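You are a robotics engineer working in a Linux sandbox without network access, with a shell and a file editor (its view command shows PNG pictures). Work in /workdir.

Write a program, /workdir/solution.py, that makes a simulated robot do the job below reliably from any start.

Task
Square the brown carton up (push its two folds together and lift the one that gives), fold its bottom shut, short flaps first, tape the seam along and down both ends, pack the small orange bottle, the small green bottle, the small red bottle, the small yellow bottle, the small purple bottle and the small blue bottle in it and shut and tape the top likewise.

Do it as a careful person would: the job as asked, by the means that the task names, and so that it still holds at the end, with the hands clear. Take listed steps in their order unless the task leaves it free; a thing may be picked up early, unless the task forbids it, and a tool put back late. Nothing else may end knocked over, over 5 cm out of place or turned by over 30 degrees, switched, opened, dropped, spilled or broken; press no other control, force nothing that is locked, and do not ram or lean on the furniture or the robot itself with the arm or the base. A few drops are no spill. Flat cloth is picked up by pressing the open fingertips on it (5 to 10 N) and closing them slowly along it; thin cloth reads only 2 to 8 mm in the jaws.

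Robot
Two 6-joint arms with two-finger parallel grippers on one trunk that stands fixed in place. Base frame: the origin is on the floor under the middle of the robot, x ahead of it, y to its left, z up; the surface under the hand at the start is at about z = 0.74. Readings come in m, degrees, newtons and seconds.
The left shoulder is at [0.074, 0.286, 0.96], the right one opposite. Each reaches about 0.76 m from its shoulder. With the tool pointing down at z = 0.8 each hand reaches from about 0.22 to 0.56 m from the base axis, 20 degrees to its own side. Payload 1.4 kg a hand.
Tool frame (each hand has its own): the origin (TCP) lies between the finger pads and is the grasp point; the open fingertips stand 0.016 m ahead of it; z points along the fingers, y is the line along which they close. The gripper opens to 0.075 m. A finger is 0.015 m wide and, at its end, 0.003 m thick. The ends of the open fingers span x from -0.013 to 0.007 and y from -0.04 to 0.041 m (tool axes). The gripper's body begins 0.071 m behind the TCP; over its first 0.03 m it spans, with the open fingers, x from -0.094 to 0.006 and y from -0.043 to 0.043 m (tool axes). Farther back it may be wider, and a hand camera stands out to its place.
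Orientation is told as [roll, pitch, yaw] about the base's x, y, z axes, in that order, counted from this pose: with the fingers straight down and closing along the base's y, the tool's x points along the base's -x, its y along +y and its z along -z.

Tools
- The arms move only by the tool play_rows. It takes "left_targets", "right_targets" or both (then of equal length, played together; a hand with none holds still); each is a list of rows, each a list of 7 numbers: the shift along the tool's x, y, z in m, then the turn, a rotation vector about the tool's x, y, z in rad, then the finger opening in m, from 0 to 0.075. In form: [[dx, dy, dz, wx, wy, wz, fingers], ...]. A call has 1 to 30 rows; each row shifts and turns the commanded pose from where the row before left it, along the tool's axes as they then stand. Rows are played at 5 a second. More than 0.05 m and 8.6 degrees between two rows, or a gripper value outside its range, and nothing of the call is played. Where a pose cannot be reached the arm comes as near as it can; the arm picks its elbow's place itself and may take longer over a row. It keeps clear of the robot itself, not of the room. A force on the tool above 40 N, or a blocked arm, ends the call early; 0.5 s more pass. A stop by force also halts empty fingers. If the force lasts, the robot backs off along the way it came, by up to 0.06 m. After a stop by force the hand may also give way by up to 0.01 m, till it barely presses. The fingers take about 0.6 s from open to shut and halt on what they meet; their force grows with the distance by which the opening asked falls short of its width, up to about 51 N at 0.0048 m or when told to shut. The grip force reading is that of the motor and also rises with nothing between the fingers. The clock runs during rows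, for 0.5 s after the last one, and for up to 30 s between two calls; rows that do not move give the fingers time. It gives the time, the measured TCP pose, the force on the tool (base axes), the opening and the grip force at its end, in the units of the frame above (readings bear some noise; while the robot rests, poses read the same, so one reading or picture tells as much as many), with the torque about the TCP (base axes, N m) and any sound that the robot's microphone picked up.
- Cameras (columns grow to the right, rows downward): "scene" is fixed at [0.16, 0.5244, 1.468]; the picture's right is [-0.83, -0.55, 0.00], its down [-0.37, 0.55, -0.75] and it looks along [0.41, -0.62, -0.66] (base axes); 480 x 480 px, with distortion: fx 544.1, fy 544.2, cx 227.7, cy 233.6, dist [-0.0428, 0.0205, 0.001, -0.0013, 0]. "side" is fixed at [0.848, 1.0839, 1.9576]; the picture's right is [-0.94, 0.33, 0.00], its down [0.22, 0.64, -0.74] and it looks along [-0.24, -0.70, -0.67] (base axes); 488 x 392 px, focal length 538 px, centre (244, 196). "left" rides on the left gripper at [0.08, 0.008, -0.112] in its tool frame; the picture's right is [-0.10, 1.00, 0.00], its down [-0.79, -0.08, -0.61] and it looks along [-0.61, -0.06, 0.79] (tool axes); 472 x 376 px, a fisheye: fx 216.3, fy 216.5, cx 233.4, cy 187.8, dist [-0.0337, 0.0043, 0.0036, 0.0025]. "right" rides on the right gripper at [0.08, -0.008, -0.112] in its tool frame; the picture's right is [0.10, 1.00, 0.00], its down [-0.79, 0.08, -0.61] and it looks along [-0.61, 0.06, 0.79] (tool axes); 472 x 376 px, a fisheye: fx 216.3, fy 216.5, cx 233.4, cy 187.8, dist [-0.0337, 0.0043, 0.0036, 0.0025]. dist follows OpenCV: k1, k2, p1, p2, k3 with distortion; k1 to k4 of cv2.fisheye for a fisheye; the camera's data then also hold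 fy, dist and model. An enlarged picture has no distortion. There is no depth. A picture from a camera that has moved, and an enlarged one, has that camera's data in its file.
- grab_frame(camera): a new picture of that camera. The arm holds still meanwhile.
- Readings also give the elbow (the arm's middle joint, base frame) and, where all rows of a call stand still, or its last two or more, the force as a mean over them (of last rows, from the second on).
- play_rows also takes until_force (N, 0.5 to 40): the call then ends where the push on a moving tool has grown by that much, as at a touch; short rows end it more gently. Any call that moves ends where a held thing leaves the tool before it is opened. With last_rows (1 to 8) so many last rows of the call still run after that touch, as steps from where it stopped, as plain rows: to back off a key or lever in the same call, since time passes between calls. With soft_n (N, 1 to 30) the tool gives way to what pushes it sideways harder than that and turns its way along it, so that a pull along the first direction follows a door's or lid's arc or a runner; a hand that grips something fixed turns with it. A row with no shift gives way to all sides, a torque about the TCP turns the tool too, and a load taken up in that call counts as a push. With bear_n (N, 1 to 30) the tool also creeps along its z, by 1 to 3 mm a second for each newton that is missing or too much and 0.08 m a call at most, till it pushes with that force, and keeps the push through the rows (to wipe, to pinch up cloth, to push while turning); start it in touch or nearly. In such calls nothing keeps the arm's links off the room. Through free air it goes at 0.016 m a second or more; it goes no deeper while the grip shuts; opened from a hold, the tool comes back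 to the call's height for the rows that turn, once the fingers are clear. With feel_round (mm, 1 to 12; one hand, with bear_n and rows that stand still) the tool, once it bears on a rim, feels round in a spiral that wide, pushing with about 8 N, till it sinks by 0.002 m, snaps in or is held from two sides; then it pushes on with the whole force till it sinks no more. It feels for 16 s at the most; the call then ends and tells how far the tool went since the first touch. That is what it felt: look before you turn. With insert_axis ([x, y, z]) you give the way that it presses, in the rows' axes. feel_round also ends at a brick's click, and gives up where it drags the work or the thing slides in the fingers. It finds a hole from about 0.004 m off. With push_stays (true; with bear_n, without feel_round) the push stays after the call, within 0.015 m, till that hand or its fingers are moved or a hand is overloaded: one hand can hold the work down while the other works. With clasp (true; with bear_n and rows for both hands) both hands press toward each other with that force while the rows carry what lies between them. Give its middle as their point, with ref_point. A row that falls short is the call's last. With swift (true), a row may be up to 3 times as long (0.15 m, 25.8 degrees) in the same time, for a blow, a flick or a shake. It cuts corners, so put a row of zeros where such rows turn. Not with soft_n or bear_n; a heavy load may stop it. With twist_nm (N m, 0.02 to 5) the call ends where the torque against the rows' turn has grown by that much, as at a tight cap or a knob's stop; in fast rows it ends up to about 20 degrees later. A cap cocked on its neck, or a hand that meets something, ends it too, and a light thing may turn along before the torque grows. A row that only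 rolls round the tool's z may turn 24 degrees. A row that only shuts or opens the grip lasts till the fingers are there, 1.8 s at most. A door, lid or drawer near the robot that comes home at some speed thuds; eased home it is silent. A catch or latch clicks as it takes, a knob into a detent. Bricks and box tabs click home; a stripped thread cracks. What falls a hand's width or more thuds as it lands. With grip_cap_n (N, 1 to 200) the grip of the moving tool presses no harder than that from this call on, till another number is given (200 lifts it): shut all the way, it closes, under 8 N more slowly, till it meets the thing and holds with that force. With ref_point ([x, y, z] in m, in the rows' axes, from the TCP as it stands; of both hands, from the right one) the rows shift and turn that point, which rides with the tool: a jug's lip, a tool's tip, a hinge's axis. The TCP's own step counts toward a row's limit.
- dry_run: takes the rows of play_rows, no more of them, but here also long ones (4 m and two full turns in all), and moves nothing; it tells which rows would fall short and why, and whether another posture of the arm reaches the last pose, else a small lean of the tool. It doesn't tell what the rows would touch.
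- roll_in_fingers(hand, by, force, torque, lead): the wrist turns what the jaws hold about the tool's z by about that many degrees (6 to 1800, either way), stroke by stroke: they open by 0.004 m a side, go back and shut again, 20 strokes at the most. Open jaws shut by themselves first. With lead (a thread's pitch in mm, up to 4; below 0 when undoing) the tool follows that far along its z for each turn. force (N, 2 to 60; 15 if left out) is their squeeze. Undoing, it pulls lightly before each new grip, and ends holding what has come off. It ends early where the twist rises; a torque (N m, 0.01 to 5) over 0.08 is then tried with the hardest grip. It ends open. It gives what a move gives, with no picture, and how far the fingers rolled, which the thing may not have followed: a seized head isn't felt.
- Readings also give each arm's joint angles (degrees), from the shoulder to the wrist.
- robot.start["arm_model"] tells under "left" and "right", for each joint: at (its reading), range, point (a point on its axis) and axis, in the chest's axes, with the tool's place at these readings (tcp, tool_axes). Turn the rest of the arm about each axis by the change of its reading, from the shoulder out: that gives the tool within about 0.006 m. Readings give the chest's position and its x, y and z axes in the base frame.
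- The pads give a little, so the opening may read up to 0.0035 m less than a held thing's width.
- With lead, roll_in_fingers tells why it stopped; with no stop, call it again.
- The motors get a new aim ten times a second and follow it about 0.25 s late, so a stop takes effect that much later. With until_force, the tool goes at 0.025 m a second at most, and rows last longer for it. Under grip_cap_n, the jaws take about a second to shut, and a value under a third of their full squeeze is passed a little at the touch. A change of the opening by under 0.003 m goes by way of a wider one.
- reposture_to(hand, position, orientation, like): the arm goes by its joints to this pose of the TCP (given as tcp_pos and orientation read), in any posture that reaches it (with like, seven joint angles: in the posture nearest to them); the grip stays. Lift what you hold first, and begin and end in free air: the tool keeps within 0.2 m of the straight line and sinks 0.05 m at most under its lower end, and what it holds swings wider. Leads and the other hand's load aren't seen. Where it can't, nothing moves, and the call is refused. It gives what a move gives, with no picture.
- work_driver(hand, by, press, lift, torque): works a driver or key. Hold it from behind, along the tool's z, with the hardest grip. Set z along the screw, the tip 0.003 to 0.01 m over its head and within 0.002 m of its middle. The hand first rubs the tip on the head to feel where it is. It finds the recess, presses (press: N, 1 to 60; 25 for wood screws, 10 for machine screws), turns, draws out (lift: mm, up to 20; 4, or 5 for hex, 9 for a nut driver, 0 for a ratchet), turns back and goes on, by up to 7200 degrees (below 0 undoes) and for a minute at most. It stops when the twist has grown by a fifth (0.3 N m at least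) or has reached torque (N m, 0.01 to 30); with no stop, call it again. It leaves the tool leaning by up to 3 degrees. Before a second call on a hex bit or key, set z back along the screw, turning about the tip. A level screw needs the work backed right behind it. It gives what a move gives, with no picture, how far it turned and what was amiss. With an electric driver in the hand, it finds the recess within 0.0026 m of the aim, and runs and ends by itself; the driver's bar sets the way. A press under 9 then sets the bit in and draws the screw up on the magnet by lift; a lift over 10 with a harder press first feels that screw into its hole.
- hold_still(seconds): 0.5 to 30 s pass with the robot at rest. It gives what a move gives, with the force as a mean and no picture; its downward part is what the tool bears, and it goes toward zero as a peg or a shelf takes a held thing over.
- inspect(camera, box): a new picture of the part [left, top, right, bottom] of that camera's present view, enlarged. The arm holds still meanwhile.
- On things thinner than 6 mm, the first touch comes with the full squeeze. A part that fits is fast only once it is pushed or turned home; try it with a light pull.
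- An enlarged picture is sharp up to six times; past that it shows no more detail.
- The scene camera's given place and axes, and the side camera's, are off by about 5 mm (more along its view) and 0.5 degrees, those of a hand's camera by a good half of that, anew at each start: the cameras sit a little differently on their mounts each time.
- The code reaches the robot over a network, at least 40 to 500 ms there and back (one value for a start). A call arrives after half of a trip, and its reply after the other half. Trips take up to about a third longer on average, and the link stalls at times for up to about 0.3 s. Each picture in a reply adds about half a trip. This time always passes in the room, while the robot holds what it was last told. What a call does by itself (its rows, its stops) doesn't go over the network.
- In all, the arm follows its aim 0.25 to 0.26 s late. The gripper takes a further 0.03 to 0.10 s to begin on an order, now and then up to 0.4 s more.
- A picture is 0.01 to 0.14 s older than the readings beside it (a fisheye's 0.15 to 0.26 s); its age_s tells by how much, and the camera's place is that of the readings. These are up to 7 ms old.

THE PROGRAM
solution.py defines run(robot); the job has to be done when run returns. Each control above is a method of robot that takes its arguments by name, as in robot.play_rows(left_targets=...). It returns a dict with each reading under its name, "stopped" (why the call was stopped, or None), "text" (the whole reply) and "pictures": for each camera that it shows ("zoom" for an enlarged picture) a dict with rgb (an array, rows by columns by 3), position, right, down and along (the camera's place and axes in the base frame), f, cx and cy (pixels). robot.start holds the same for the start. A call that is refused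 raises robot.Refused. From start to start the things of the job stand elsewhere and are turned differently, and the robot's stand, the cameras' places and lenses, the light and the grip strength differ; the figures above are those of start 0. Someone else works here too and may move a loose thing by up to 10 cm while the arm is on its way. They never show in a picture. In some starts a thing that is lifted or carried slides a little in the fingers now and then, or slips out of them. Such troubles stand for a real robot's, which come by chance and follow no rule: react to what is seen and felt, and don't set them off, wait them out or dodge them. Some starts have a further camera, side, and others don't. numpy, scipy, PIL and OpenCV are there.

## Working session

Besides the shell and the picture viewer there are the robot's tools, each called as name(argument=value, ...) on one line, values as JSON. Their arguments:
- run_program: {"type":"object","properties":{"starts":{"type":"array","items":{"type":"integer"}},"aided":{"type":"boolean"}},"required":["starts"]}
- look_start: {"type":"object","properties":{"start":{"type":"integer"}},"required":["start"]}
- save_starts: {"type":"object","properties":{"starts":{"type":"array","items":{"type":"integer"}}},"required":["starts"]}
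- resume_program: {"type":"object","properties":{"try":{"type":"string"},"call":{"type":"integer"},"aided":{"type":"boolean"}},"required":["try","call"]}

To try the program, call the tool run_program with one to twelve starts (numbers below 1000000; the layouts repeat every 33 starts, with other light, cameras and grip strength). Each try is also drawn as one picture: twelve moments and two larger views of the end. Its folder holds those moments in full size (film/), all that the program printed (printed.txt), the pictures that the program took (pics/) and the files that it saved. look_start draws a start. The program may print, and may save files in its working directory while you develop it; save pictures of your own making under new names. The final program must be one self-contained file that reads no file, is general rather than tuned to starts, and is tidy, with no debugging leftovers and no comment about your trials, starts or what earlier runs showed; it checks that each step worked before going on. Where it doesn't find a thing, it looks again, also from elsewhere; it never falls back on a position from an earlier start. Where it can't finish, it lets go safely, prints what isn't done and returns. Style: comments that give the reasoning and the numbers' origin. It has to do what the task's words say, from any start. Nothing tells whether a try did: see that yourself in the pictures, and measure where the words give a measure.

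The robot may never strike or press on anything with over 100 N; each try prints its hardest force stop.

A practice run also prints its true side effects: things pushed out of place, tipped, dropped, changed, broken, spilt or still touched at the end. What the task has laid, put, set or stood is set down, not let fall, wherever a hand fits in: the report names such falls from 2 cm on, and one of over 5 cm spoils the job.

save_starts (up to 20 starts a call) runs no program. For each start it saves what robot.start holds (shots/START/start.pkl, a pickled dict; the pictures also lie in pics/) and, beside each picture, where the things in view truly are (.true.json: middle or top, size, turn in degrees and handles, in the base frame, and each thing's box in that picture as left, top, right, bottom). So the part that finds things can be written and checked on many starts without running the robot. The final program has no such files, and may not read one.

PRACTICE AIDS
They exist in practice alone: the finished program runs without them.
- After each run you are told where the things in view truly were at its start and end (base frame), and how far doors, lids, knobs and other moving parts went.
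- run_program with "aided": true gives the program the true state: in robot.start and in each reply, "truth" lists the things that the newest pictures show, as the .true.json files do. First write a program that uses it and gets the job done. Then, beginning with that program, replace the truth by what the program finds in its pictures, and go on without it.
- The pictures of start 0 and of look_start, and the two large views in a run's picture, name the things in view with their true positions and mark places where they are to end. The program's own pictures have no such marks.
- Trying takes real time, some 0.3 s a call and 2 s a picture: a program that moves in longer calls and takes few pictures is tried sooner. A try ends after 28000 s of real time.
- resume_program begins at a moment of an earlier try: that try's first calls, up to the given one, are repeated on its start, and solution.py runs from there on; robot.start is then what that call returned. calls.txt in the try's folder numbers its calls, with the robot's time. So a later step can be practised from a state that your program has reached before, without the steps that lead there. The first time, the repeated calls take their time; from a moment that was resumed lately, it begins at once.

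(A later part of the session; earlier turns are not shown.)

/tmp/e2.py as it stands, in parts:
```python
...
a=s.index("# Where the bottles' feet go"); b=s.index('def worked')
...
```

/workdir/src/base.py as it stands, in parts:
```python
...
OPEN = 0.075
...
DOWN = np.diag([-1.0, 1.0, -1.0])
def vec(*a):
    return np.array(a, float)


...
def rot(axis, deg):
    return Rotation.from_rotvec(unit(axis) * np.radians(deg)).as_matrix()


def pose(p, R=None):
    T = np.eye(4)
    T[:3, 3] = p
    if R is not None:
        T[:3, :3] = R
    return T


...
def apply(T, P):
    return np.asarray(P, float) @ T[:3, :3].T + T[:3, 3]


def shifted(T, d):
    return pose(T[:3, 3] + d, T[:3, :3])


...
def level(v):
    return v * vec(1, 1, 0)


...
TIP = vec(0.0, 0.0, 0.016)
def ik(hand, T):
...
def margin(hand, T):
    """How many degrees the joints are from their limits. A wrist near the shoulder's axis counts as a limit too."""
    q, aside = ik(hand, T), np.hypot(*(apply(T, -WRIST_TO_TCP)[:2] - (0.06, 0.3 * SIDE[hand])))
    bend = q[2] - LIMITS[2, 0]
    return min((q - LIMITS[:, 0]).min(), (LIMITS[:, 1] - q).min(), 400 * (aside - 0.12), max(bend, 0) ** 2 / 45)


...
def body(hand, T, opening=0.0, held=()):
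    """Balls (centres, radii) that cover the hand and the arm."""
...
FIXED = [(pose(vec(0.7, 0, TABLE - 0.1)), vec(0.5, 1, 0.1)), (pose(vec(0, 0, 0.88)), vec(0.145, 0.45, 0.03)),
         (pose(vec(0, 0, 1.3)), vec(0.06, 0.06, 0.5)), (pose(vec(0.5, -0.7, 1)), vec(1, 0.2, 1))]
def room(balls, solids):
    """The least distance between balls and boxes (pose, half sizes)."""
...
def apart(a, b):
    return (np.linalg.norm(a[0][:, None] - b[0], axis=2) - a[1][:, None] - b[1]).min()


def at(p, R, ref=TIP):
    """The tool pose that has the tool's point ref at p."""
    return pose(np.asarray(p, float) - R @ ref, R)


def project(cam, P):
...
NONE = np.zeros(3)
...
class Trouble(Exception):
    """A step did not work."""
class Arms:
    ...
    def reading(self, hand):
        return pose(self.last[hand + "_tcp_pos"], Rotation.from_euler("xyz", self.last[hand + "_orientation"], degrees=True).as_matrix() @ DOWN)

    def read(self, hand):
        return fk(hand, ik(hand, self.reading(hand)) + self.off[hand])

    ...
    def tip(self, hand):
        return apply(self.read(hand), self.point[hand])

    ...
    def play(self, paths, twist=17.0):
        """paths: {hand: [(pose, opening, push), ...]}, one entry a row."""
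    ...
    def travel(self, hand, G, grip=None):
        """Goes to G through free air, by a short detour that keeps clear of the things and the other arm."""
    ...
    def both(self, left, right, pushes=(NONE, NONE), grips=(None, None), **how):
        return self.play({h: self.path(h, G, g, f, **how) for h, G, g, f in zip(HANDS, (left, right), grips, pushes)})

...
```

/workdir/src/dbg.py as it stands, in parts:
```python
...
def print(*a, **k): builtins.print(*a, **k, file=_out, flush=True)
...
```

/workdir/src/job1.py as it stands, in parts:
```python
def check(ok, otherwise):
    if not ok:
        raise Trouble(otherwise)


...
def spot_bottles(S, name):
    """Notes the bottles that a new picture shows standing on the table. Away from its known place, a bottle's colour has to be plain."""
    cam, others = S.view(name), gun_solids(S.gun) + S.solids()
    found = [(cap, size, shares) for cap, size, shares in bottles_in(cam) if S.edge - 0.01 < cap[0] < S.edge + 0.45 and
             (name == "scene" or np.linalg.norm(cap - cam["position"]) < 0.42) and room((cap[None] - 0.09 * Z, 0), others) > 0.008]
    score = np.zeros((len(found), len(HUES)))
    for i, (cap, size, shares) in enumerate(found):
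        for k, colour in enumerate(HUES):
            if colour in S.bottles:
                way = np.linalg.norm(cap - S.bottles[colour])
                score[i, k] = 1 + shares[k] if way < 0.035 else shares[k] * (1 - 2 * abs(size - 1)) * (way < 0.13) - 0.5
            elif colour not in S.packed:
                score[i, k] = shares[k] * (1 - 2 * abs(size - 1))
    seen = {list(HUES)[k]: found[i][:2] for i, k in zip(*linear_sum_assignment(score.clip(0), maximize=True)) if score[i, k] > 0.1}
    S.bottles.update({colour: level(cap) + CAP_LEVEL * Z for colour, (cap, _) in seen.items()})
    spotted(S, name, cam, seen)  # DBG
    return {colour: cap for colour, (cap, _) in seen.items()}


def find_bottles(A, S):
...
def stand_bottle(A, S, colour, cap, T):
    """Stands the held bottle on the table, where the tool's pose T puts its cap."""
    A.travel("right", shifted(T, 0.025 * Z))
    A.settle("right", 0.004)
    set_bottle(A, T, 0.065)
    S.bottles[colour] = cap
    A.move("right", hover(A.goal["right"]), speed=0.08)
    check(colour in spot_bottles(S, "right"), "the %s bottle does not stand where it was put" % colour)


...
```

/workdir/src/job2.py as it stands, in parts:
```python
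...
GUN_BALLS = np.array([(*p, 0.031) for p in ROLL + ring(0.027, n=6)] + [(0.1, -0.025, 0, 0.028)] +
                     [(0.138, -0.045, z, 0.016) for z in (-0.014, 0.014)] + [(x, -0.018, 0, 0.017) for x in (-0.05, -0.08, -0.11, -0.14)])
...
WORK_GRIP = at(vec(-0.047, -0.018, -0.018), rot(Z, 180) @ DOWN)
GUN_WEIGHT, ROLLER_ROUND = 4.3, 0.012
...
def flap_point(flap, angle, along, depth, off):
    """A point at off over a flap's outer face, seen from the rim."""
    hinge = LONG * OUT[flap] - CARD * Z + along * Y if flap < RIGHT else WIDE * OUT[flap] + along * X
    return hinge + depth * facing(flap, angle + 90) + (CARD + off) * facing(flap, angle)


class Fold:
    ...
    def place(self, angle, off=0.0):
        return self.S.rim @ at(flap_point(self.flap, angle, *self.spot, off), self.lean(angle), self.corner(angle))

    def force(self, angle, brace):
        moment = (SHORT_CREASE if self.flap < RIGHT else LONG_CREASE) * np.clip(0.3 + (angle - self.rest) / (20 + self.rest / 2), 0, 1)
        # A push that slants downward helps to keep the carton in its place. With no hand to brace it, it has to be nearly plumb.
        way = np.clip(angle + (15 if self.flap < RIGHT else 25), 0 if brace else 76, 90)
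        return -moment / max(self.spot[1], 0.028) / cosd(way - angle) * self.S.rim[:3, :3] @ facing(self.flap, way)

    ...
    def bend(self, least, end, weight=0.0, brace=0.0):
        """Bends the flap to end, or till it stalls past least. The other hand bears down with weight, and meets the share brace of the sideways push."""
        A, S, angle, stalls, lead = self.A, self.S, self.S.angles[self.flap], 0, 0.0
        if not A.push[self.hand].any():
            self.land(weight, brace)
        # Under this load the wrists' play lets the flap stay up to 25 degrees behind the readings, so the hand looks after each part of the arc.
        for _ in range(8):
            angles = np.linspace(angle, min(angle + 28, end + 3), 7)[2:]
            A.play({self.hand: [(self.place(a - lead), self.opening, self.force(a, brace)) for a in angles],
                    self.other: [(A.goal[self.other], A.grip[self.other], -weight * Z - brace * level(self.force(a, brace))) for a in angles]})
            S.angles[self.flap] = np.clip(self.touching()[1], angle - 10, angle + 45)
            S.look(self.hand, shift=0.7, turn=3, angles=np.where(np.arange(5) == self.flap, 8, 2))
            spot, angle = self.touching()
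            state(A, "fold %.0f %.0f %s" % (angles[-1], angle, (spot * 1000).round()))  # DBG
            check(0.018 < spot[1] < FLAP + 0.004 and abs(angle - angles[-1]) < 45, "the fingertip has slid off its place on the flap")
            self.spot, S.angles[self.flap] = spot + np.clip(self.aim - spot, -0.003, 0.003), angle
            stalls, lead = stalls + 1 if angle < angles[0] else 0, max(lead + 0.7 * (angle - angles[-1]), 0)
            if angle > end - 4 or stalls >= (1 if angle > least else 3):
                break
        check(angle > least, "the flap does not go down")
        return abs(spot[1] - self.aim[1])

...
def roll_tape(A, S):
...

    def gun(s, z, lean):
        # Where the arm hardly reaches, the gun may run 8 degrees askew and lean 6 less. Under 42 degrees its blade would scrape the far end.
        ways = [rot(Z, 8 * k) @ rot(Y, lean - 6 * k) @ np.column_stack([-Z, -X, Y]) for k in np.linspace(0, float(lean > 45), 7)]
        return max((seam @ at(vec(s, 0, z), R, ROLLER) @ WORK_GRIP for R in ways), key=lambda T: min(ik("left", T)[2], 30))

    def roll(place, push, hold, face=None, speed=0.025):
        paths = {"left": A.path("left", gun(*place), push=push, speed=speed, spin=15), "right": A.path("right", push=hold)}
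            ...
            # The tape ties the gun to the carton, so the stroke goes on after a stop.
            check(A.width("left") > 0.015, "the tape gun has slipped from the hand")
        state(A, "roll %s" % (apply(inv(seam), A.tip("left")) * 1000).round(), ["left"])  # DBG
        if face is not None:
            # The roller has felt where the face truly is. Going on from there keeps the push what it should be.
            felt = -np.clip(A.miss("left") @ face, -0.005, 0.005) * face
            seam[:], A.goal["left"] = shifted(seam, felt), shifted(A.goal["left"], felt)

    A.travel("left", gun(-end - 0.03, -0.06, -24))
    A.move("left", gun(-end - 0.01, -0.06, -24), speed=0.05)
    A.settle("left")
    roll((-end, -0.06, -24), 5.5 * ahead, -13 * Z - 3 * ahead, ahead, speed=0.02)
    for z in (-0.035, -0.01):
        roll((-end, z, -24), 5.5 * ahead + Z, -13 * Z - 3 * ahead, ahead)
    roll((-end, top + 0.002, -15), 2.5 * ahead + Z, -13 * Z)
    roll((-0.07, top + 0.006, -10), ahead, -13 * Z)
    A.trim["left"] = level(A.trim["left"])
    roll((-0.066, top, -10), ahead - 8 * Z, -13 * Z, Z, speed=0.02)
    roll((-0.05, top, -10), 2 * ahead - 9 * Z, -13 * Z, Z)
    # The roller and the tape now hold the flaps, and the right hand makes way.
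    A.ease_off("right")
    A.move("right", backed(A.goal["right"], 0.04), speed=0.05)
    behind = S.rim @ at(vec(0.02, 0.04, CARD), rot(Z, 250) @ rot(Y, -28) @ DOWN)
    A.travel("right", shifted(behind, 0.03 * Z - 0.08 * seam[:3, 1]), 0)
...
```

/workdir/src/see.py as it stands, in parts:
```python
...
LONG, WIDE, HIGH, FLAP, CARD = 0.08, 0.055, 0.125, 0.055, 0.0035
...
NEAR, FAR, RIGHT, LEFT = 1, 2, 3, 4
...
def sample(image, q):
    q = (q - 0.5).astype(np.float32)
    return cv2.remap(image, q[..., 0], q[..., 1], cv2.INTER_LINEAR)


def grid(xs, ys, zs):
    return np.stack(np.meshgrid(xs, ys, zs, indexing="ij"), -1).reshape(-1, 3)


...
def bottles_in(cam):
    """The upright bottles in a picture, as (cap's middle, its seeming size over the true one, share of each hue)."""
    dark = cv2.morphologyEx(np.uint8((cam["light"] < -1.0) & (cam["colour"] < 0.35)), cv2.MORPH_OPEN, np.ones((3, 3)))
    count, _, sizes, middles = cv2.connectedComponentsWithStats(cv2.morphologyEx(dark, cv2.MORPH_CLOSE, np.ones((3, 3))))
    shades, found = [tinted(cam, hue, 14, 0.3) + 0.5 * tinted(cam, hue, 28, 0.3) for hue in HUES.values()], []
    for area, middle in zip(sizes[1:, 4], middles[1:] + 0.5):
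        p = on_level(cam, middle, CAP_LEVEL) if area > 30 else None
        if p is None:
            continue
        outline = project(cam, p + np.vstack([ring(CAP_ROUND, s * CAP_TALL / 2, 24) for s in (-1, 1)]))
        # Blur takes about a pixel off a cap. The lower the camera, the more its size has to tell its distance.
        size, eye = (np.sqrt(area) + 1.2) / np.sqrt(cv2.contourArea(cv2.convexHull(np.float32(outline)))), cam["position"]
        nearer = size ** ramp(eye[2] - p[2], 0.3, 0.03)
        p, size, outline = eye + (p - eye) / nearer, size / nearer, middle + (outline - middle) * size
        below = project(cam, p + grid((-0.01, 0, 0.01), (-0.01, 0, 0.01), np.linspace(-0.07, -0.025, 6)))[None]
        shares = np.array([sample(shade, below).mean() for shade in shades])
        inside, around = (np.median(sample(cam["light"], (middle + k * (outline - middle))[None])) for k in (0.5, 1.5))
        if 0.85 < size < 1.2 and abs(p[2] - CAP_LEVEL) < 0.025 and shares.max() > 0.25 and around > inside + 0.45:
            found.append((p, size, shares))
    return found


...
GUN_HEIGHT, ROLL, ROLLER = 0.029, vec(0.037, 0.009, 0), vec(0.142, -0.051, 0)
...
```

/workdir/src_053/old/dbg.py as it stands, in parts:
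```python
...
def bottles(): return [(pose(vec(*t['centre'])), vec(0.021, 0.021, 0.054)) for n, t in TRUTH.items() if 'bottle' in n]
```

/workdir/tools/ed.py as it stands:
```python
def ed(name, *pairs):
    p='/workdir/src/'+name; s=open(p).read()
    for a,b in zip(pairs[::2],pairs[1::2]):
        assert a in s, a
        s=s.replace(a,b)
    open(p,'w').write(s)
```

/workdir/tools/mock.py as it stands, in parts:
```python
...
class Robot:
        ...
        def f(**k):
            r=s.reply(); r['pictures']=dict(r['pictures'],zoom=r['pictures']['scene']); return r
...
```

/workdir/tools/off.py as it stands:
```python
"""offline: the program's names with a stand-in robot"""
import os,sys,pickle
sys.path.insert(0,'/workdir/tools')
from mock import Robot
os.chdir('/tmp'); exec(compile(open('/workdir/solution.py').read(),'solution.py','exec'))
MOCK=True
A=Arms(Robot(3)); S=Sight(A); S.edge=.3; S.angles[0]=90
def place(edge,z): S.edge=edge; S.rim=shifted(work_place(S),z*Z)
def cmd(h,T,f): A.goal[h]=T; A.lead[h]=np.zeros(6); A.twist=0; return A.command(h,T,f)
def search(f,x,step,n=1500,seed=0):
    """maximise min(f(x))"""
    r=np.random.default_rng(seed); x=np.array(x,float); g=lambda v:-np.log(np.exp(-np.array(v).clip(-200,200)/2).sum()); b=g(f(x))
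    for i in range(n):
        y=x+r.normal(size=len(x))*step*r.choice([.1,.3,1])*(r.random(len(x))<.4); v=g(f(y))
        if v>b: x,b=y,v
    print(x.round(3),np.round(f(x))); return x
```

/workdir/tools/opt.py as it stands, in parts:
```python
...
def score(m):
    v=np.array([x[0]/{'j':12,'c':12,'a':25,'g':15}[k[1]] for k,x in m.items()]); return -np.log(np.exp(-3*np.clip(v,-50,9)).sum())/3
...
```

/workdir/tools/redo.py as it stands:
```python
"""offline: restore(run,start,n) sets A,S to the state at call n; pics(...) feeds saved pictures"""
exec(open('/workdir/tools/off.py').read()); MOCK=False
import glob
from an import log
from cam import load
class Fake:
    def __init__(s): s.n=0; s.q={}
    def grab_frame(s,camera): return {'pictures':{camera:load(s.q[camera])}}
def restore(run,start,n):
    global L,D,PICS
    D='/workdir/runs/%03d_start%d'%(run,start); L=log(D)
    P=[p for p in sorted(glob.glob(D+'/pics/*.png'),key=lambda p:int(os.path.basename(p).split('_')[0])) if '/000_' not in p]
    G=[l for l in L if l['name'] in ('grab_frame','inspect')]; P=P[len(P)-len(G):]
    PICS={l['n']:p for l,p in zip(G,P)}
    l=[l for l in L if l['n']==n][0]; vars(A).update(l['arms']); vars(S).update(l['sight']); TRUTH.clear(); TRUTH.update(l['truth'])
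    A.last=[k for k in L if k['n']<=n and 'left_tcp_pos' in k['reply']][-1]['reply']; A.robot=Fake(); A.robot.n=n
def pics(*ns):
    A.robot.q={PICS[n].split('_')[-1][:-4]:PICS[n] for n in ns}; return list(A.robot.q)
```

```bash
cd /workdir; for r in "53 0" "54 10" "54 26" "55 3" "55 26" "55 7"; do echo "--- $r"; tools/o $r . 330 | grep -E "^roll|^!!|twist|heard" | awk '/^roll/{k++} /   heard/{k=0} k<=8' | sed -E 's/\| C.*\| G/| G/' | cut -c1-150; done | grep -v "heard: " | head -120
```

```text
--- 53 0
 twist 96 17
 twist 98 17
 twist 297 19
rolled #359 | l e(1 0 0; 0 0 0) F(-1.1 3.5 -1.7) w74.9 | r e(-1 0 -2; 0 0 0) F(3.6 -4.5 -.9) | C [.364 .056 .888] y-151 t87 bB90 W90 fB90 rB90
rolled #361 | l e(1 1 0; 0 0 1) F(-.6 3.4 -.8) w74.9 | r e(-3 1 -1; 0 1 0) F(1.9 -4.1 .7) | C [.368 .062 .88] y-146 t85 bB90 W90 fB90 rB90
rolled #363 | l e(1 0 3; -1 0 1) F(-1.5 5.0 .6) w74.9 | r e(-2 3 0; -1 1 0) F(1.3 -3.8 -.1) | C [.376 .069 .838] y-48 t86 bB90 W90 fB90 lB90 rB90
rolled #365 | l e(1 -1 3; -1 -1 0) F(-2.9 5.9 3.0) w74.9 | r e(-1 2 1; 0 1 0) F(1.4 -4.9 .6) | C [.377 .068 .823] y-67 t86 bB90 W90 fB90 lB90 rB90
rolled #380 | l e(3 2 -2; 0 0 0) F(-.5 5.2 -.4) w74.9 | r e(-3 -1 -13; -1 1 0) F(3.8 -3.8 -1.0) | C [.376 .065 .847] y26 t91 bB90 W90 fB90 lB90
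rolled #382 | l e(2 1 2; 1 0 0) F(.8 4.1 -.3) w74.9 | r e(-2 0 -4; -1 1 0) F(3.7 -4.6 -.3) | C [.378 .066 .844] y21 t86 bB90 W90 fB90 lB90
rolled #384 | l e(2 -1 4; 0 -1 0) F(-.5 3.8 1.5) w74.9 | r e(-2 1 1; -2 1 0) F(.8 -3.8 .0) | C [.385 .07 .818] y22 t85 bB90 W90 fB90 lB90
rolled #386 | l e(3 -2 4; 0 -2 0) F(-2.5 5.3 2.8) w74.9 | r e(1 1 4; -1 0 0) F(1.7 -5.3 -.7) | C [.386 .069 .804] y23 t85 bB90 W90 fB90 lB90
 twist 668 20
 twist 674 17
--- 54 10
 twist 62 17
 twist 64 17
 twist 276 18
roll [-95. 1. -61.] #276 | l e(0 2 -1; 0 0 0) F(-6.1 -2.6 -4.4) w21.7 | G [.224 -.054 .976] y22 t91
 twist 277 18
roll [-94. -. -35.] #278 | l e(1 0 0; 0 0 0) F(-4.3 -1.5 -5.9) w21.7 | G [.224 -.055 1.002] y20 t92
 twist 279 18
roll [-93. -. -9.] #280 | l e(2 1 1; -1 0 0) F(-3.8 -2.7 -6.1) w21.7 | G [.225 -.055 1.027] y19 t92
roll [-74. 2. 27.] #282 | l e(18 12 9; 0 -3 3) F(-.1 -.7 -5.9) w21.7 | G [.244 -.046 1.064] y20 t93
roll [-60. 4. 21.] #284 | l e(7 8 -1; 1 -1 1) F(-1.5 1.8 -4.6) w21.7 | G [.26 -.036 1.06] y23 t91
roll [-54. -. 18.] #286 | l e(11 5 2; 1 -2 1) F(-.9 .2 5.7) w21.7 | G [.269 -.034 1.063] y17 t92
roll [-40. -1. 17.] #287 | l e(11 4 1; 1 -1 1) F(-1.9 .5 4.7) w21.7 | G [.283 -.029 1.063] y18 t92
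roll [-2. -2. 18.] #291 | l e(8 2 2; 1 -2 2) F(-1.2 -.8 3.3) w21.7 | G [.347 .005 1.078] y-104 t92
--- 54 26
 twist 104 19
 twist 106 19
 twist 108 19
 twist 124 18
 twist 126 18
 twist 128 18
 twist 144 19
 twist 146 19
 twist 148 19
 twist 151 17
 twist 164 19
 twist 166 19
 twist 168 19
 twist 171 17
!! 184 stopped in row 4 (right hand): the force on the tool passed its limit at 40 N (the readings are from after the stop); th []
 twist 212 18
 twist 214 18
 twist 216 18
 twist 489 18
roll [-85. 3. -57.] #489 | l e(9 5 3; 0 -1 1) F(-5.5 .5 -4.4) w21.8 | G [.23 -.008 .982] y8 t91
 twist 490 20
!! 490 stopped in row 8 (left hand): the arm was blocked; the commanded pose is now the measured one []
 twist 491 20
!! 491 stopped in row 4 (left hand): the arm was blocked; the commanded pose is now the measured one []
roll [-91. 8. -34.] #491 | l e(-0 0 0; 0 0 0) F(-.3 -1.0 -2.7) w21.8 | G [.227 -.004 1.006] y10 t91
 twist 492 18
roll [-54. -3. 29.] #492 | l e(41 7 39; -3 -9 4) F(-.8 .5 -5.4) w21.8 | G [.249 -.005 1.057] y1 t96
 twist 493 18
roll [-66. -6. 21.] #493 | l e(30 1 3; -3 -6 3) F(.2 .6 -6.0) w21.8 | G [.249 -.006 1.058] y-3 t95
roll [-54. -6. 19.] #494 | l e(17 -2 -3; -2 -4 1) F(-1.2 -.1 -4.6) w21.8 | G [.263 -.002 1.059] y-4 t95
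roll [-64. 3. 15.] #495 | l e(1 4 -1; 0 0 1) F(-1.9 .1 2.4) w21.8 | G [.267 .002 1.066] y3 t92
roll [-48. 4. 15.] #496 | l e(2 5 -1; 0 0 1) F(-2.2 -.4 2.1) w21.8 | G [.282 .006 1.066] y4 t92
roll [-5. 3. 13.] #500 | l e(4 4 -3; 0 0 2) F(-1.9 1.2 .6) w21.8 | G [.357 .023 1.08] y-151 t91
--- 55 3
 twist 322 18
roll [-91. 1. -57.] #323 | l e(4 3 3; 0 -1 1) F(-5.0 -2.6 -4.2) w21.9 | G [.224 -.082 .968] y23 t92
 twist 324 18
roll [-94. -. -34.] #325 | l e(1 0 1; 0 -1 0) F(-4.7 -2.0 -5.1) w21.9 | G [.224 -.082 .989] y23 t92
 twist 326 18
roll [-95. -. -9.] #327 | l e(1 0 1; 0 -1 0) F(-4.5 -2.3 -5.8) w21.9 | G [.225 -.083 1.013] y23 t92
roll [-71. -. 25.] #329 | l e(21 12 7; 0 -4 3) F(-.2 -.5 -5.3) w21.9 | G [.26 -.065 1.058] y20 t94
roll [-61. -1. 20.] #331 | l e(8 4 -1; 0 -1 1) F(-1.2 .2 -5.1) w21.9 | G [.282 -.053 1.065] y16 t93
roll [-61. -3. 16.] #333 | l e(6 1 0; 0 -1 0) F(-1.4 -.3 5.1) w21.9 | G [.285 -.054 1.064] y15 t93
roll [-46. -. 15.] #335 | l e(4 2 0; 0 -1 1) F(-2.3 -.3 5.1) w21.9 | G [.296 -.046 1.064] y16 t93
roll [-4. 1. 15.] #340 | l e(6 5 0; 1 -2 1) F(-2.2 -.4 4.0) w21.9 | G [.361 -.009 1.078] y-106 t93
--- 55 26
 twist 311 18
roll [-92. 4. -62.] #312 | l e(1 5 -2; 1 0 1) F(-5.4 -2.1 -4.3) w21.8 | G [.237 -.069 .961] y29 t89
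 twist 313 18
roll [-95. -1. -33.] #314 | l e(1 0 2; 0 -1 1) F(-5.7 -1.9 -5.2) w21.8 | G [.239 -.072 .989] y27 t90
 twist 315 18
roll [-95. -2. -8.] #316 | l e(1 -1 2; 0 -1 1) F(-5.3 -2.3 -5.4) w21.8 | G [.239 -.072 1.014] y27 t90
roll [-76. -2. 29.] #318 | l e(18 8 11; 0 -3 3) F(-.7 .1 -5.2) w21.8 | G [.27 -.055 1.063] y24 t92
roll [-65. . 19.] #320 | l e(4 2 -2; 0 -1 1) F(-1.8 .9 -5.8) w21.8 | G [.293 -.042 1.066] y28 t90
roll [-65. -2. 14.] #322 | l e(2 -2 -2; 0 0 0) F(-.5 -.6 5.6) w21.8 | G [.297 -.043 1.064] y24 t91
roll [-47. -2. 15.] #324 | l e(4 0 -1; 0 0 1) F(-2.0 -.2 3.7) w21.8 | G [.313 -.034 1.064] y24 t91
roll [-4. . 15.] #330 | l e(7 4 0; 0 -1 1) F(-.3 -1.0 2.6) w21.8 | G [.378 .002 1.079] y-140 t91
--- 55 7
 twist 169 17
rolled #336 | l e(3 0 2; 0 -1 1) F(-1.5 3.6 2.0) w75.2 | r e(2 -2 1; 0 0 0) F(3.7 -4.1 -.1) | C [.45 .04 .858] y-156 t90 bB-6 W91 rB58
roll [-93. 2. -60.] #526 | l e(2 2 0; 0 0 0) F(-6.4 .3 -3.0) w21.6 | G [.29 -.087 .964] y25 t89
!! 528 stopped in row 7 (left hand): the arm was blocked; the commanded pose is now the measured one [] [.001 .0712]
!! 530 stopped in row 4 (left hand): the arm was blocked; the commanded pose is now the measured one [] [.0058 .0717]
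!! 532 stopped in row 4 (left hand): the arm was blocked; the commanded pose is now the measured one [] [.013 .0727]
roll [-97. 16. -54.] #532 | l e(-0 0 0; 0 0 0) F(1.2 .4 -3.7) w21.6 | G [.29 -.079 .971] y33 t86
 twist 533 17
!! 534 stopped in row 7 (left hand): the arm was blocked; the commanded pose is now the measured one ['right arm can: row 6 (row 6: the arm would meet
 twist 535 17
!! 536 stopped in row 7 (left hand): the arm was blocked; the commanded pose is now the measured one [] [-.0036 .0701]
 twist 537 17
!! 538 stopped in row 5 (left hand): the arm was blocked; the commanded pose is now the measured one [] [-.001 .0712]
roll [-94. 30. -46.] #538 | l e(-0 0 0; 0 0 0) F(-1.2 .1 -3.9) w21.6 | G [.289 -.072 .979] y40 t83
!! 542 stopped in row 7 (left hand): the arm was blocked; the commanded pose is now the measured one ['right arm can: row 6 (row 6: the arm would meet
!! 548 ['left hrm can: row 5 (row 5: the arm would meet the other arm; short by .022 m and 2.0 degrees)'] [.0209 .0674]
roll [-92. 35. -46.] #548 | l e(-0 0 0; 0 0 0) F(-.1 .1 -8.4) w21.6 | G [.294 -.066 .983] y43 t83
roll [-71. -3. 43.] #554 | l e(1 -3 22; -5 -1 -1) F(-1.7 1.4 -5.1) w21.6 | G [.34 -.056 1.09] y-2 t94
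roll [-102. 19. -31.] #556 | l e(-41 3 -46; 2 9 -3) F(-.1 -.4 -4.3) w21.6 | G [.326 -.061 1.025] y82 t84
roll [-92. 34. -65.] #558 | l e(-52 14 -80; 5 17 -2) F(-3.5 1.2 -4.8) w21.6 | G [.346 -.052 .989] y126 t79
```

```bash
cd /workdir; tools/o 55 7 "^held" 260 | grep -B8 -A12 "#526" | cut -c1-260 | head -50; ls runs/055_start7/film; grep -n "^52[0-9]\|^53[0-2]" runs/055_start7/calls.txt | cut -c1-200
```

```text
held #499 | l e(-1 3 -2; 1 0 0) F(-.6 .7 -.4) | r e(-0 -4 -11; -2 0 0) F(1.4 .5 10.2) w74.0 | C [.454 .044 .858] y-155 t90 bB89 W86 fB90 lB90 rB90
 refind None .77 .78
 refind None .77 .76
 refind None .77 .77
 look#501 sl q0.77 K(.472 -.010 .920; -156) 87 90 90 88 90 err(-3 -1 0; -1) [ 1. -.2 . 1.5 1. -2.9]
 gun [-.007 . . ] -1
lifted #513 | l e(-3 1 -2; 0 1 0) F(-.1 -.1 -5.4) w21.6 | C [.454 .045 .858] y-155 t90 bB88 W86 fB90 lB90 rB90 | G [.432 .33 .797] y68 t1
 look#515 sr q0.81 K(.471 -.009 .920; -156) 87 90 90 88 90 err(-3 -1 -1; -1) [-.5 .1 -.3 1.5 .4 .6]
roll [-93. 2. -60.] #526 | l e(2 2 0; 0 0 0) F(-6.4 .3 -3.0) w21.6 | C [.453 .045 .858] y-155 t90 bB88 W86 fB90 lB90 rB90 | G [.29 -.087 .964] y25 t89
!! 528 stopped in row 7 (left hand): the arm was blocked; the commanded pose is now the measured one [] [.001 .0712]
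!! 530 stopped in row 4 (left hand): the arm was blocked; the commanded pose is now the measured one [] [.0058 .0717]
!! 532 stopped in row 4 (left hand): the arm was blocked; the commanded pose is now the measured one [] [.013 .0727]
roll [-97. 16. -54.] #532 | l e(-0 0 0; 0 0 0) F(1.2 .4 -3.7) w21.6 | C [.454 .045 .858] y-154 t90 bB77 W86 fB82 lB89 rB89 | G [.29 -.079 .971] y33 t86
 twist 533 17
!! 534 stopped in row 7 (left hand): the arm was blocked; the commanded pose is now the measured one ['right arm can: row 6 (row 6: the arm would meet the other arm; short by .003 m and 1.0 degrees)'] [-.0043 .0691]
 twist 535 17
!! 536 stopped in row 7 (left hand): the arm was blocked; the commanded pose is now the measured one [] [-.0036 .0701]
 twist 537 17
!! 538 stopped in row 5 (left hand): the arm was blocked; the commanded pose is now the measured one [] [-.001 .0712]
roll [-94. 30. -46.] #538 | l e(-0 0 0; 0 0 0) F(-1.2 .1 -3.9) w21.6 | C [.455 .045 .858] y-153 t90 bB83 W86 fB86 lB89 rB89 | G [.289 -.072 .979] y40 t83
 > the right forearm leant on something up to 7 N
00_0s.png
01_55s.png
02_113s.png
03_223s.png
04_395s.png
05_489s.png
06_568s.png
07_642s.png
08_775s.png
09_939s.png
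10_966s.png
11_1008s.png
520:520 816.2 s play_rows
521:521 816.3 s dry_run
522:522 817.1 s play_rows
523:523 817.2 s dry_run
524:524 818.0 s play_rows
525:525 818.1 s dry_run
526:526 819.3 s play_rows
527:527 819.4 s dry_run
528:528 822.0 s play_rows
529:529 822.1 s dry_run
530:530 824.0 s play_rows
531:531 824.2 s dry_run
532:532 826.1 s play_rows
```

```bash
cd /workdir/tools; cat > /tmp/p8.py <<'E'
exec(open('/workdir/tools/redo.py').read())
for run,st,ns in ((55,7,(526,528,530,532,538)),(55,3,(323,325,327,329,331,333,335)),(55,26,(312,314,316,318,320,324)),(54,26,(489,490,491,492,493)),(54,10,(276,278,280,282,284,287))):
    for n in ns:
        restore(run,st,n)
        Lh=A.read('left'); Rh=A.read('right')
        held=A.held['left']; g=(apply(Lh,held[:,:3]),held[:,3]); r=body('right',Rh,A.grip['right']); l=body('left',Lh,0.022)
        def near(a,b):
            d=np.linalg.norm(a[0][:,None]-b[0],axis=2)-a[1][:,None]-b[1]; i,j=np.unravel_index(d.argmin(),d.shape); return '%.0f (%d,%d)'%(d.min()*1000,i,j)
        print(run,st,n,'gun-R',near(g,r),'L-R',near(l,r),'gun-fixed %.0f'%(1000*room(g,FIXED[1:3])),'L-fixed %.0f'%(1000*room(l,FIXED[1:3])),ik('left',Lh).round(),(ik('left',A.cmd['left'])-ik('left',A.reading('left'))).round(), ik('right',Rh).round(), [t for t in A.last['text'].split('\n') if 'leant' in t])
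print(len(r[0]),len(held))
E
python3 - < /tmp/p8.py
```

```text
55 7 526 gun-R 14 (12,36) L-R 73 (12,36) gun-fixed 98 L-fixed 79 [ 60.   0. 144. -55.  85. -24.] [ 2. -1. -0. -7.  1.  0.] [ 29.  49.  46.  64.  64. -49.] []
55 7 528 gun-R 11 (12,36) L-R 69 (12,36) gun-fixed 96 L-fixed 80 [ 60.  -3. 142. -45.  84. -24.] [ -2.   3.   0. -16.   4.  -6.] [ 29.  48.  46.  64.  64. -49.] []
55 7 530 gun-R 12 (12,36) L-R 68 (10,36) gun-fixed 99 L-fixed 82 [ 60.  -4. 142. -45.  84. -24.] [ 0.  1. -0.  0. -0. -0.] [ 29.  49.  43.  65.  64. -49.] ['the right forearm leant on something, up to 7 N']
55 7 532 gun-R 13 (12,36) L-R 71 (12,36) gun-fixed 96 L-fixed 82 [ 60.  -4. 142. -45.  84. -24.] [-0. -0. -0. -1. -0. -0.] [ 29.  49.  44.  65.  64. -49.] []
55 7 538 gun-R 12 (12,36) L-R 68 (12,36) gun-fixed 97 L-fixed 84 [ 59.  -7. 139. -35.  84. -24.] [ 0. -0.  2. -3.  0.  0.] [ 29.  49.  44.  66.  64. -49.] ['the right forearm leant on something, up to 7 N']
55 3 323 gun-R 45 (12,36) L-R 96 (12,37) gun-fixed 47 L-fixed 30 [ 74.  -5. 149. -55. 105. -25.] [ 2.  1. -1. -7.  1.  0.] [ 35.  34.  71.  52.  65. -47.] []
55 3 325 gun-R 33 (12,36) L-R 87 (10,37) gun-fixed 57 L-fixed 31 [ 74.  -9. 146. -47. 104. -25.] [ -1.   3.   3. -11.   4.  -6.] [ 35.  34.  71.  52.  65. -47.] []
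55 3 327 gun-R 25 (12,36) L-R 77 (11,33) gun-fixed 67 L-fixed 32 [ 74. -13. 142. -40. 104. -25.] [ -2.   2.   1. -11.   4.  -7.] [ 35.  34.  71.  52.  65. -47.] []
55 3 329 gun-R 2 (12,33) L-R 42 (9,32) gun-fixed 117 L-fixed 66 [ 65. -18. 136. -29.  98. -18.] [  7.   4.   4. -15.  11. -13.] [ 36.  34.  71.  52.  65. -47.] []
55 3 331 gun-R 4 (12,32) L-R 38 (9,31) gun-fixed 133 L-fixed 101 [ 55. -19. 134. -26.  87. -11.] [ 9. -1. -1. -8. 11. -7.] [ 36.  34.  71.  52.  65. -47.] []
55 3 333 gun-R 1 (12,32) L-R 37 (9,31) gun-fixed 132 L-fixed 104 [ 54. -18. 134. -26.  85. -11.] [ 1. -1. -3. -4.  1.  0.] [ 36.  34.  71.  52.  65. -47.] []
55 3 335 gun-R 2 (12,32) L-R 36 (9,31) gun-fixed 142 L-fixed 113 [ 52. -18. 134. -26.  82. -11.] [3. 2. 2. 4. 3. 3.] [ 36.  34.  71.  52.  65. -47.] []
55 26 312 gun-R 53 (12,36) L-R 107 (12,37) gun-fixed 44 L-fixed 41 [ 72.  -9. 153. -53. 101. -25.] [ 2.  0. -3. -6.  1.  0.] [ 36.  36.  68.  53.  65. -45.] []
55 26 314 gun-R 39 (12,36) L-R 95 (10,37) gun-fixed 57 L-fixed 42 [ 71. -13. 149. -45. 100. -25.] [ -2.   2.   4. -12.   4.  -6.] [ 36.  36.  68.  53.  65. -45.] []
55 26 316 gun-R 30 (12,34) L-R 80 (11,33) gun-fixed 68 L-fixed 43 [ 71. -17. 145. -39. 100. -25.] [ -2.   1.   1. -11.   4.  -6.] [ 36.  36.  68.  53.  65. -45.] []
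55 26 318 gun-R 11 (12,33) L-R 44 (1,32) gun-fixed 117 L-fixed 74 [ 63. -22. 138. -28.  93. -18.] [  6.   3.   4. -15.  10. -13.] [ 36.  36.  68.  53.  65. -45.] []
55 26 320 gun-R 10 (11,32) L-R 42 (1,31) gun-fixed 131 L-fixed 111 [ 53. -21. 135. -24.  81. -11.] [ 9. -3. -1. -8. 11. -7.] [ 36.  36.  68.  53.  65. -45.] []
55 26 324 gun-R 8 (12,32) L-R 40 (9,31) gun-fixed 142 L-fixed 114 [ 48. -20. 136. -26.  77. -10.] [3. 1. 2. 6. 3. 3.] [ 36.  36.  68.  53.  65. -45.] []
54 26 489 gun-R 80 (4,7) L-R 110 (3,7) gun-fixed 41 L-fixed 78 [ 52. -29. 160. -41.  67. -16.] [ 3. -2. -0. -5.  2.  2.] [ 39.  30.  77.  43.  71. -29.] []
54 26 490 gun-R 84 (12,32) L-R 120 (3,7) gun-fixed 39 L-fixed 76 [ 52. -33. 156. -31.  67. -16.] [ -1.   4.   1. -19.   4.  -5.] [ 38.  30.  77.  42.  71. -29.] []
54 26 491 gun-R 82 (5,7) L-R 121 (9,31) gun-fixed 45 L-fixed 75 [ 52. -35. 156. -31.  67. -16.] [ 0.  1.  0. -0. -0. -0.] [ 38.  30.  78.  42.  71. -29.] []
54 26 492 gun-R 17 (7,5) L-R 79 (1,31) gun-fixed 101 L-fixed 79 [ 51. -36. 150. -29.  70. -21.] [ 1.  1.  6. -2. -2.  5.] [ 38.  29.  79.  42.  71. -30.] []
54 26 493 gun-R 33 (7,5) L-R 77 (1,31) gun-fixed 98 L-fixed 90 [ 48. -35. 148. -28.  65. -15.] [ 3. -2. -1. -6.  6. -6.] [ 38.  29.  79.  41.  71. -30.] []
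54 10 276 gun-R 53 (12,33) L-R 107 (13,32) gun-fixed 49 L-fixed 66 [ 65. -15. 152. -47.  93. -15.] [ 3. -0. -2. -5.  3. -0.] [ 37.  34.  72.  50.  65. -43.] []
54 10 278 gun-R 36 (12,33) L-R 89 (11,32) gun-fixed 59 L-fixed 66 [ 65. -19. 149. -40.  93. -15.] [ -2.   3.   2. -12.   5.  -7.] [ 37.  34.  72.  50.  65. -43.] []
54 10 280 gun-R 25 (12,33) L-R 72 (9,32) gun-fixed 74 L-fixed 67 [ 65. -22. 144. -33.  93. -15.] [ -1.   1.   1. -11.   5.  -7.] [ 37.  34.  72.  50.  65. -43.] []
54 10 282 gun-R 17 (12,33) L-R 46 (1,32) gun-fixed 112 L-fixed 79 [ 62. -25. 138. -25.  92. -15.] [  2.   0.   3. -12.   6.  -7.] [ 37.  34.  72.  49.  65. -43.] []
54 10 284 gun-R 19 (12,33) L-R 49 (1,31) gun-fixed 119 L-fixed 98 [ 56. -24. 137. -23.  84. -13.] [ 6. -3. -2. -6.  7. -1.] [ 37.  34.  72.  49.  65. -43.] []
54 10 287 gun-R 7 (6,7) L-R 40 (1,31) gun-fixed 135 L-fixed 113 [ 50. -22. 136. -25.  78. -12.] [3. 1. 3. 6. 3. 4.] [ 37.  34.  72.  49.  65. -43.] []
39 13
```

```bash
cd /workdir/tools; cat off.py; cat > /tmp/p9.py <<'E'
exec(open('/workdir/tools/redo.py').read())
def near(a,b):
    d=np.linalg.norm(a[0][:,None]-b[0],axis=2)-a[1][:,None]-b[1]; i,j=np.unravel_index(d.argmin(),d.shape); return '%3.0f(%d,%d)'%(d.min()*1000,i,j)
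end, top = LONG + CARD + ROLLER_ROUND, CARD + ROLLER_ROUND
for x,y,yaw in ((.415,.02,-155),(.415,.02,-150),(.415,.02,-160),(.47,-.014,-158),(.47,-.014,-153),(.47,-.014,-165),(.47,.01,-162)):
  rim=pose(vec(x,y,.92),rot(Z,yaw)); seam=rim@pose(NONE,rot(Z,180))
  R=rim@at(flap_point(RIGHT,90,-.06,.036,0),rot(Z,238)@rot(Y,-34)@DOWN,TIP+vec(0,-.037,0)); r=body('right',R,.075)
  print(x,y,yaw,ik('right',R).round())
  for tilt in (0,-5):
    out=[]
    for s,z,lean in ((-end,-.06,-24),(-end,-.035,-24),(-end,-.01,-24),(-end,top,-15),(-.066,top,-10),(-.05,top,-10)):
        G=seam@at(vec(s,0,z),rot(X,tilt)@rot(Y,lean)@np.column_stack([-Z,-X,Y]),ROLLER); g=(apply(G,GUN_BALLS[:,:3]),GUN_BALLS[:,3])
        out.append(near(g,r)+' m%.0f'%margin('left',G@WORK_GRIP))
    print('   ',tilt,*out)
  print('    far',[ik('left',seam@at(vec(s,0,z),rot(Y,lean)@np.column_stack([-Z,-X,Y]),ROLLER)@WORK_GRIP)[2].round() for s,z,lean in ((LONG,top,52),(end+.008,.008,52),(end,-.045,53),(end+.02,-.08,45),(end+.11,-.09,15))])
E
python3 - < /tmp/p9.py
```

```text
"""offline: the program's names with a stand-in robot"""
import os,sys,pickle
sys.path.insert(0,'/workdir/tools')
from mock import Robot
os.chdir('/tmp'); exec(compile(open('/workdir/solution.py').read(),'solution.py','exec'))
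MOCK=True
A=Arms(Robot(3)); S=Sight(A); S.edge=.3; S.angles[0]=90
def place(edge,z): S.edge=edge; S.rim=shifted(work_place(S),z*Z)
def cmd(h,T,f): A.goal[h]=T; A.lead[h]=np.zeros(6); A.twist=0; return A.command(h,T,f)
def search(f,x,step,n=1500,seed=0):
    """maximise min(f(x))"""
    r=np.random.default_rng(seed); x=np.array(x,float); g=lambda v:-np.log(np.exp(-np.array(v).clip(-200,200)/2).sum()); b=g(f(x))
    for i in range(n):
        y=x+r.normal(size=len(x))*step*r.choice([.1,.3,1])*(r.random(len(x))<.4); v=g(f(y))
        if v>b: x,b=y,v
    print(x.round(3),np.round(f(x))); return x
0.415 0.02 -155 [ 36.  36.  69.  50.  66. -42.]
    0  58(12,36) m21  47(12,36) m25  36(12,34) m29  17(12,33) m37  14(11,32) m40  13(11,32) m40
    -5  76(12,36) m15  66(12,36) m19  55(12,34) m22  40(12,33) m30  29(6,7) m32  14(6,7) m33
    far [np.float64(78.0), np.float64(70.0), np.float64(78.0), np.float64(81.0), np.float64(86.0)]
0.415 0.02 -150 [ 36.  38.  66.  54.  64. -47.]
    0  36(12,36) m25  24(12,36) m29  17(12,36) m33   1(12,34) m39   3(11,32) m41   2(11,32) m41
    -5  53(12,36) m20  42(12,36) m23  36(12,34) m26  23(12,34) m32  24(11,32) m34  14(6,7) m34
    far [np.float64(86.0), np.float64(80.0), np.float64(87.0), np.float64(90.0), np.float64(94.0)]
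0.415 0.02 -160 [ 36.  34.  72.  47.  68. -37.]
    0  80(12,36) m18  69(12,34) m21  55(12,34) m26  33(12,33) m35  26(11,32) m39  14(6,7) m40
    -5  97(8,1) m11  85(8,1) m15  72(7,5) m19  55(12,33) m28  29(6,7) m32  14(6,7) m33
    far [np.float64(68.0), np.float64(59.0), np.float64(68.0), np.float64(71.0), np.float64(77.0)]
0.47 -0.014 -158 [ 29.  44.  55.  58.  64. -46.]
    0  31(12,36) m30  23(12,36) m33  14(12,34) m37   5(12,34) m45   4(11,32) m50   3(11,32) m51
    -5  49(12,36) m22  43(12,36) m27  33(12,34) m30  26(11,33) m38  25(11,32) m43  14(6,7) m44
    far [np.float64(37.0), np.float64(-3.0), np.float64(35.0), np.float64(42.0), np.float64(52.0)]
0.47 -0.014 -153 [ 29.  47.  50.  62.  62. -51.]
    0   7(12,36) m34  -1(12,36) m37  -6(12,34) m41 -14(12,34) m48  -7(11,32) m51  -8(11,32) m52
    -5  24(12,36) m22  18(12,36) m30  13(12,34) m34   8(12,34) m41  14(11,32) m44  13(11,32) m45
    far [np.float64(55.0), np.float64(42.0), np.float64(55.0), np.float64(59.0), np.float64(65.0)]
0.47 -0.014 -165 [ 29.  41.  61.  52.  67. -39.]
    0  64(12,36) m26  55(12,34) m29  42(12,34) m33  27(12,33) m43  21(11,32) m49  14(6,7) m50
    -5  84(12,36) m20  73(12,34) m23  62(12,34) m27  49(11,33) m36  29(6,7) m42  14(6,7) m44
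    far [np.float64(-32.0), np.float64(-78.0), np.float64(-39.0), np.float64(-24.0), np.float64(11.0)]
0.47 0.01 -162 [ 31.  46.  53.  56.  67. -39.]
    0  56(12,36) m23  46(12,34) m27  35(12,34) m31  25(11,33) m41  19(11,32) m46  14(6,7) m48
    -5  76(12,36) m18  65(12,34) m21  56(12,34) m24  45(11,33) m34  29(6,7) m39  14(6,7) m41
    far [np.float64(5.0), np.float64(-40.0), np.float64(-1.0), np.float64(13.0), np.float64(41.0)]
```

```bash
cd /workdir; nproc; cd tools; cat > /tmp/e1.py <<'E'
from ed import ed
ed('see.py', '''        below = project(cam, p + grid((-0.01, 0, 0.01), (-0.01, 0, 0.01), np.linspace(-0.07, -0.025, 6)))[None]
        shares = np.array([sample(shade, below).mean() for shade in shades])
''','''        # A white label may hide most of the colour.
        below = project(cam, p + grid((-0.012, 0, 0.012), (-0.012, 0, 0.012), np.linspace(-0.09, -0.025, 9)))[None]
        shares = np.array([sample(shade, below).mean() for shade in shades])
''', 'shares.max() > 0.25 and', 'shares.max() > 0.06 and')
ed('job1.py', '''    check(colour in spot_bottles(S, "right"), "the %s bottle does not stand where it was put" % colour)
''','''    if colour not in spot_bottles(S, "right"):
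        del S.bottles[colour]
        find_bottles(A, S)
''', 'if score[i, k] > 0.1}', 'if score[i, k] > 0.13}')
ed('job2.py', '''angle, stalls, lead = self.A, self.S, self.S.angles[self.flap], 0, 0.0
''','''angle, stalls, lead, more = self.A, self.S, self.S.angles[self.flap], 0, 0.0, 1.0
''','''            A.play({self.hand: [(self.place(a - lead), self.opening, self.force(a, brace)) for a in angles],
                    self.other: [(A.goal[self.other], A.grip[self.other], -weight * Z - brace * level(self.force(a, brace))) for a in angles]})
''','''            pushes = [more * self.force(a - 30 * (more - 1), brace) for a in angles]
            A.play({self.hand: [(self.place(a - lead), self.opening, push) for a, push in zip(angles, pushes)],
                    self.other: [(A.goal[self.other], A.grip[self.other], -weight * Z - brace * level(push)) for push in pushes]})
''','''            if angle > end - 4 or''','''            # A flap that lags gets a harder push, turned back toward its face so that the fingertip keeps its hold.
            more = np.clip(more + (angles[-1] - angle - 6) / 60, 1, 1.5)
            if angle > end - 4 or''',
'''    def gun(s, z, lean):
        # Where the arm hardly reaches, the gun may run 8 degrees askew and lean 6 less. Under 42 degrees its blade would scrape the far end.
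        ways = [rot(Z, 8 * k) @ rot(Y, lean - 6 * k) @ np.column_stack([-Z, -X, Y]) for k in np.linspace(0, float(lean > 45), 7)]
        return max((seam @ at(vec(s, 0, z), R, ROLLER) @ WORK_GRIP for R in ways), key=lambda T: min(ik("left", T)[2], 30))
''','''    def gun(s, z, lean):
        # Where the arm hardly reaches, the gun may run 8 degrees askew and lean 6 less. Under 42 degrees its blade would scrape the far end.
        ways = [rot(Z, 8 * k) @ rot(Y, lean - 6 * k) @ np.column_stack([-Z, -X, Y]) for k in np.linspace(0, float(lean > 45), 7)]
        aside = rot(X, -tilt * np.interp(lean, (-24, -10, 5), (1, 0.6, 0)))
        return max((seam @ at(vec(s, 0, z), aside @ R, ROLLER) @ WORK_GRIP for R in ways), key=lambda T: min(ik("left", T)[2], 30))
''','''    A.travel("left", gun(-end - 0.03, -0.06, -24))
''','''    # The seam points nearly at the right elbow, so the gun tilts till its handle is sure to pass that.
    for tilt in range(9):
        handle = apply(gun(-end, -0.01, -24), A.held["left"][-2:, :3]), GUN_BALLS[-2:, 3]
        if apart(handle, body("right", A.read("right"), OPEN)) > 0.042:
            break
    print("   tilt", tilt)  # DBG
    A.travel("left", gun(-end - 0.03, -0.06, -24))
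''','''    roll((-end, top + 0.002, -15), 2.5 * ahead + Z, -13 * Z)
''','''    if A.tip("left")[2] > seam[2, 3] - 0.035:
        roll((-end, top + 0.002, -15), 2.5 * ahead + Z, -13 * Z)
    if A.tip("left")[2] < seam[2, 3]:
        # The tape has to be parted while the right hand still holds the carton.
        A.both([shifted(A.goal["left"], d * seam[:3, 1] - 0.012 * ahead) for d in (0, 0.13)], None, (NONE, -13 * Z), speed=0.04)
        raise Trouble("the roller does not get up the near end")
''')
E
python3 - < /tmp/e1.py; cd ..; cat tools/dev tools/mm; tools/dev; cd tools; (time SKIP=1 ./mm 5 8) 2>&1 | tail -30
```

```text
2
#!/bin/bash
# dev [STOP]: build the practice program
cd /workdir; sed -i "s/^STOP = .*/STOP = ${1:-99}/" src/devrun.py; tools/mk base.py see.py dbg.py job1.py job2.py devrun.py
#!/bin/bash
# mm a b : two mocks side by side (SKIP=1 jumps over the squaring)
cd /workdir/tools; for n in "$@"; do python3 mock.py $n > /tmp/m$n 2>&1 & done; wait; for n in "$@"; do cat /tmp/m$n; done
   twist 173 19 2shut roll [-95.  -0. -35.]
   heard 
   stow [-0.053 -0.028  0.   ] 36 [-2.5 10. ] 90 [0. 0.] 7
   noted [-53. -28.  -0.]
   stow [-0.053  0.028  0.   ] 12 [ 2.5 10. ] 90 [0. 5.] 9
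   noted [-53.  28.  -0.]
   stow [ 0.053 -0.028  0.   ] 36 [ -2.5 -10. ] 90 [0. 0.] 6
   noted [ 53. -28.  -0.]
   stow [0.053 0.028 0.   ] 12 [7.5 0. ] 0 [7.5 0. ] 1
   noted [53. 28. -0.]
   stow [-0.    -0.028  0.   ] 36 [-2.5  0. ] 90 [0. 0.] 11
   noted [  0. -28.  -0.]
   stow [-0.     0.024  0.   ] 12 [0.  2.5] 90 [0.  2.5] 8
   noted [ 0. 24. -0.]
   call 520 after fold 93 93 [-60.  36.]: arms, plate, things [ -1.  79. 143.]
   call 522 after fold 93 93 [-60.  36.]: arms, plate, things [ -4.  84. 174.]
   call 526 after held: arms, plate, things [ 6. 77. 52.]
   tilt 0
   twist 539 19 5shut lifted
   twist 541 19 5shut roll [-96.   0. -60.]
   twist 543 19 5shut roll [-96.   0. -35.]
   call 546 after roll [-96.  -0. -10.]: arms, plate, things [  5.  60. 205.]
   call 548 after roll [-95.  -0.  18.]: arms, plate, things [ -1.  85. 205.]
   heard 
0surv(21 10) 1jump(39 30) 2shut(17 13) 3turn(9 18) 4pack(21 7) 5shut(9 9) 6retu(21 17)
mock 8 ok 892 s 479 calls, cpu 86

real	1m27.112s
user	2m51.799s
sys	0m0.375s
```

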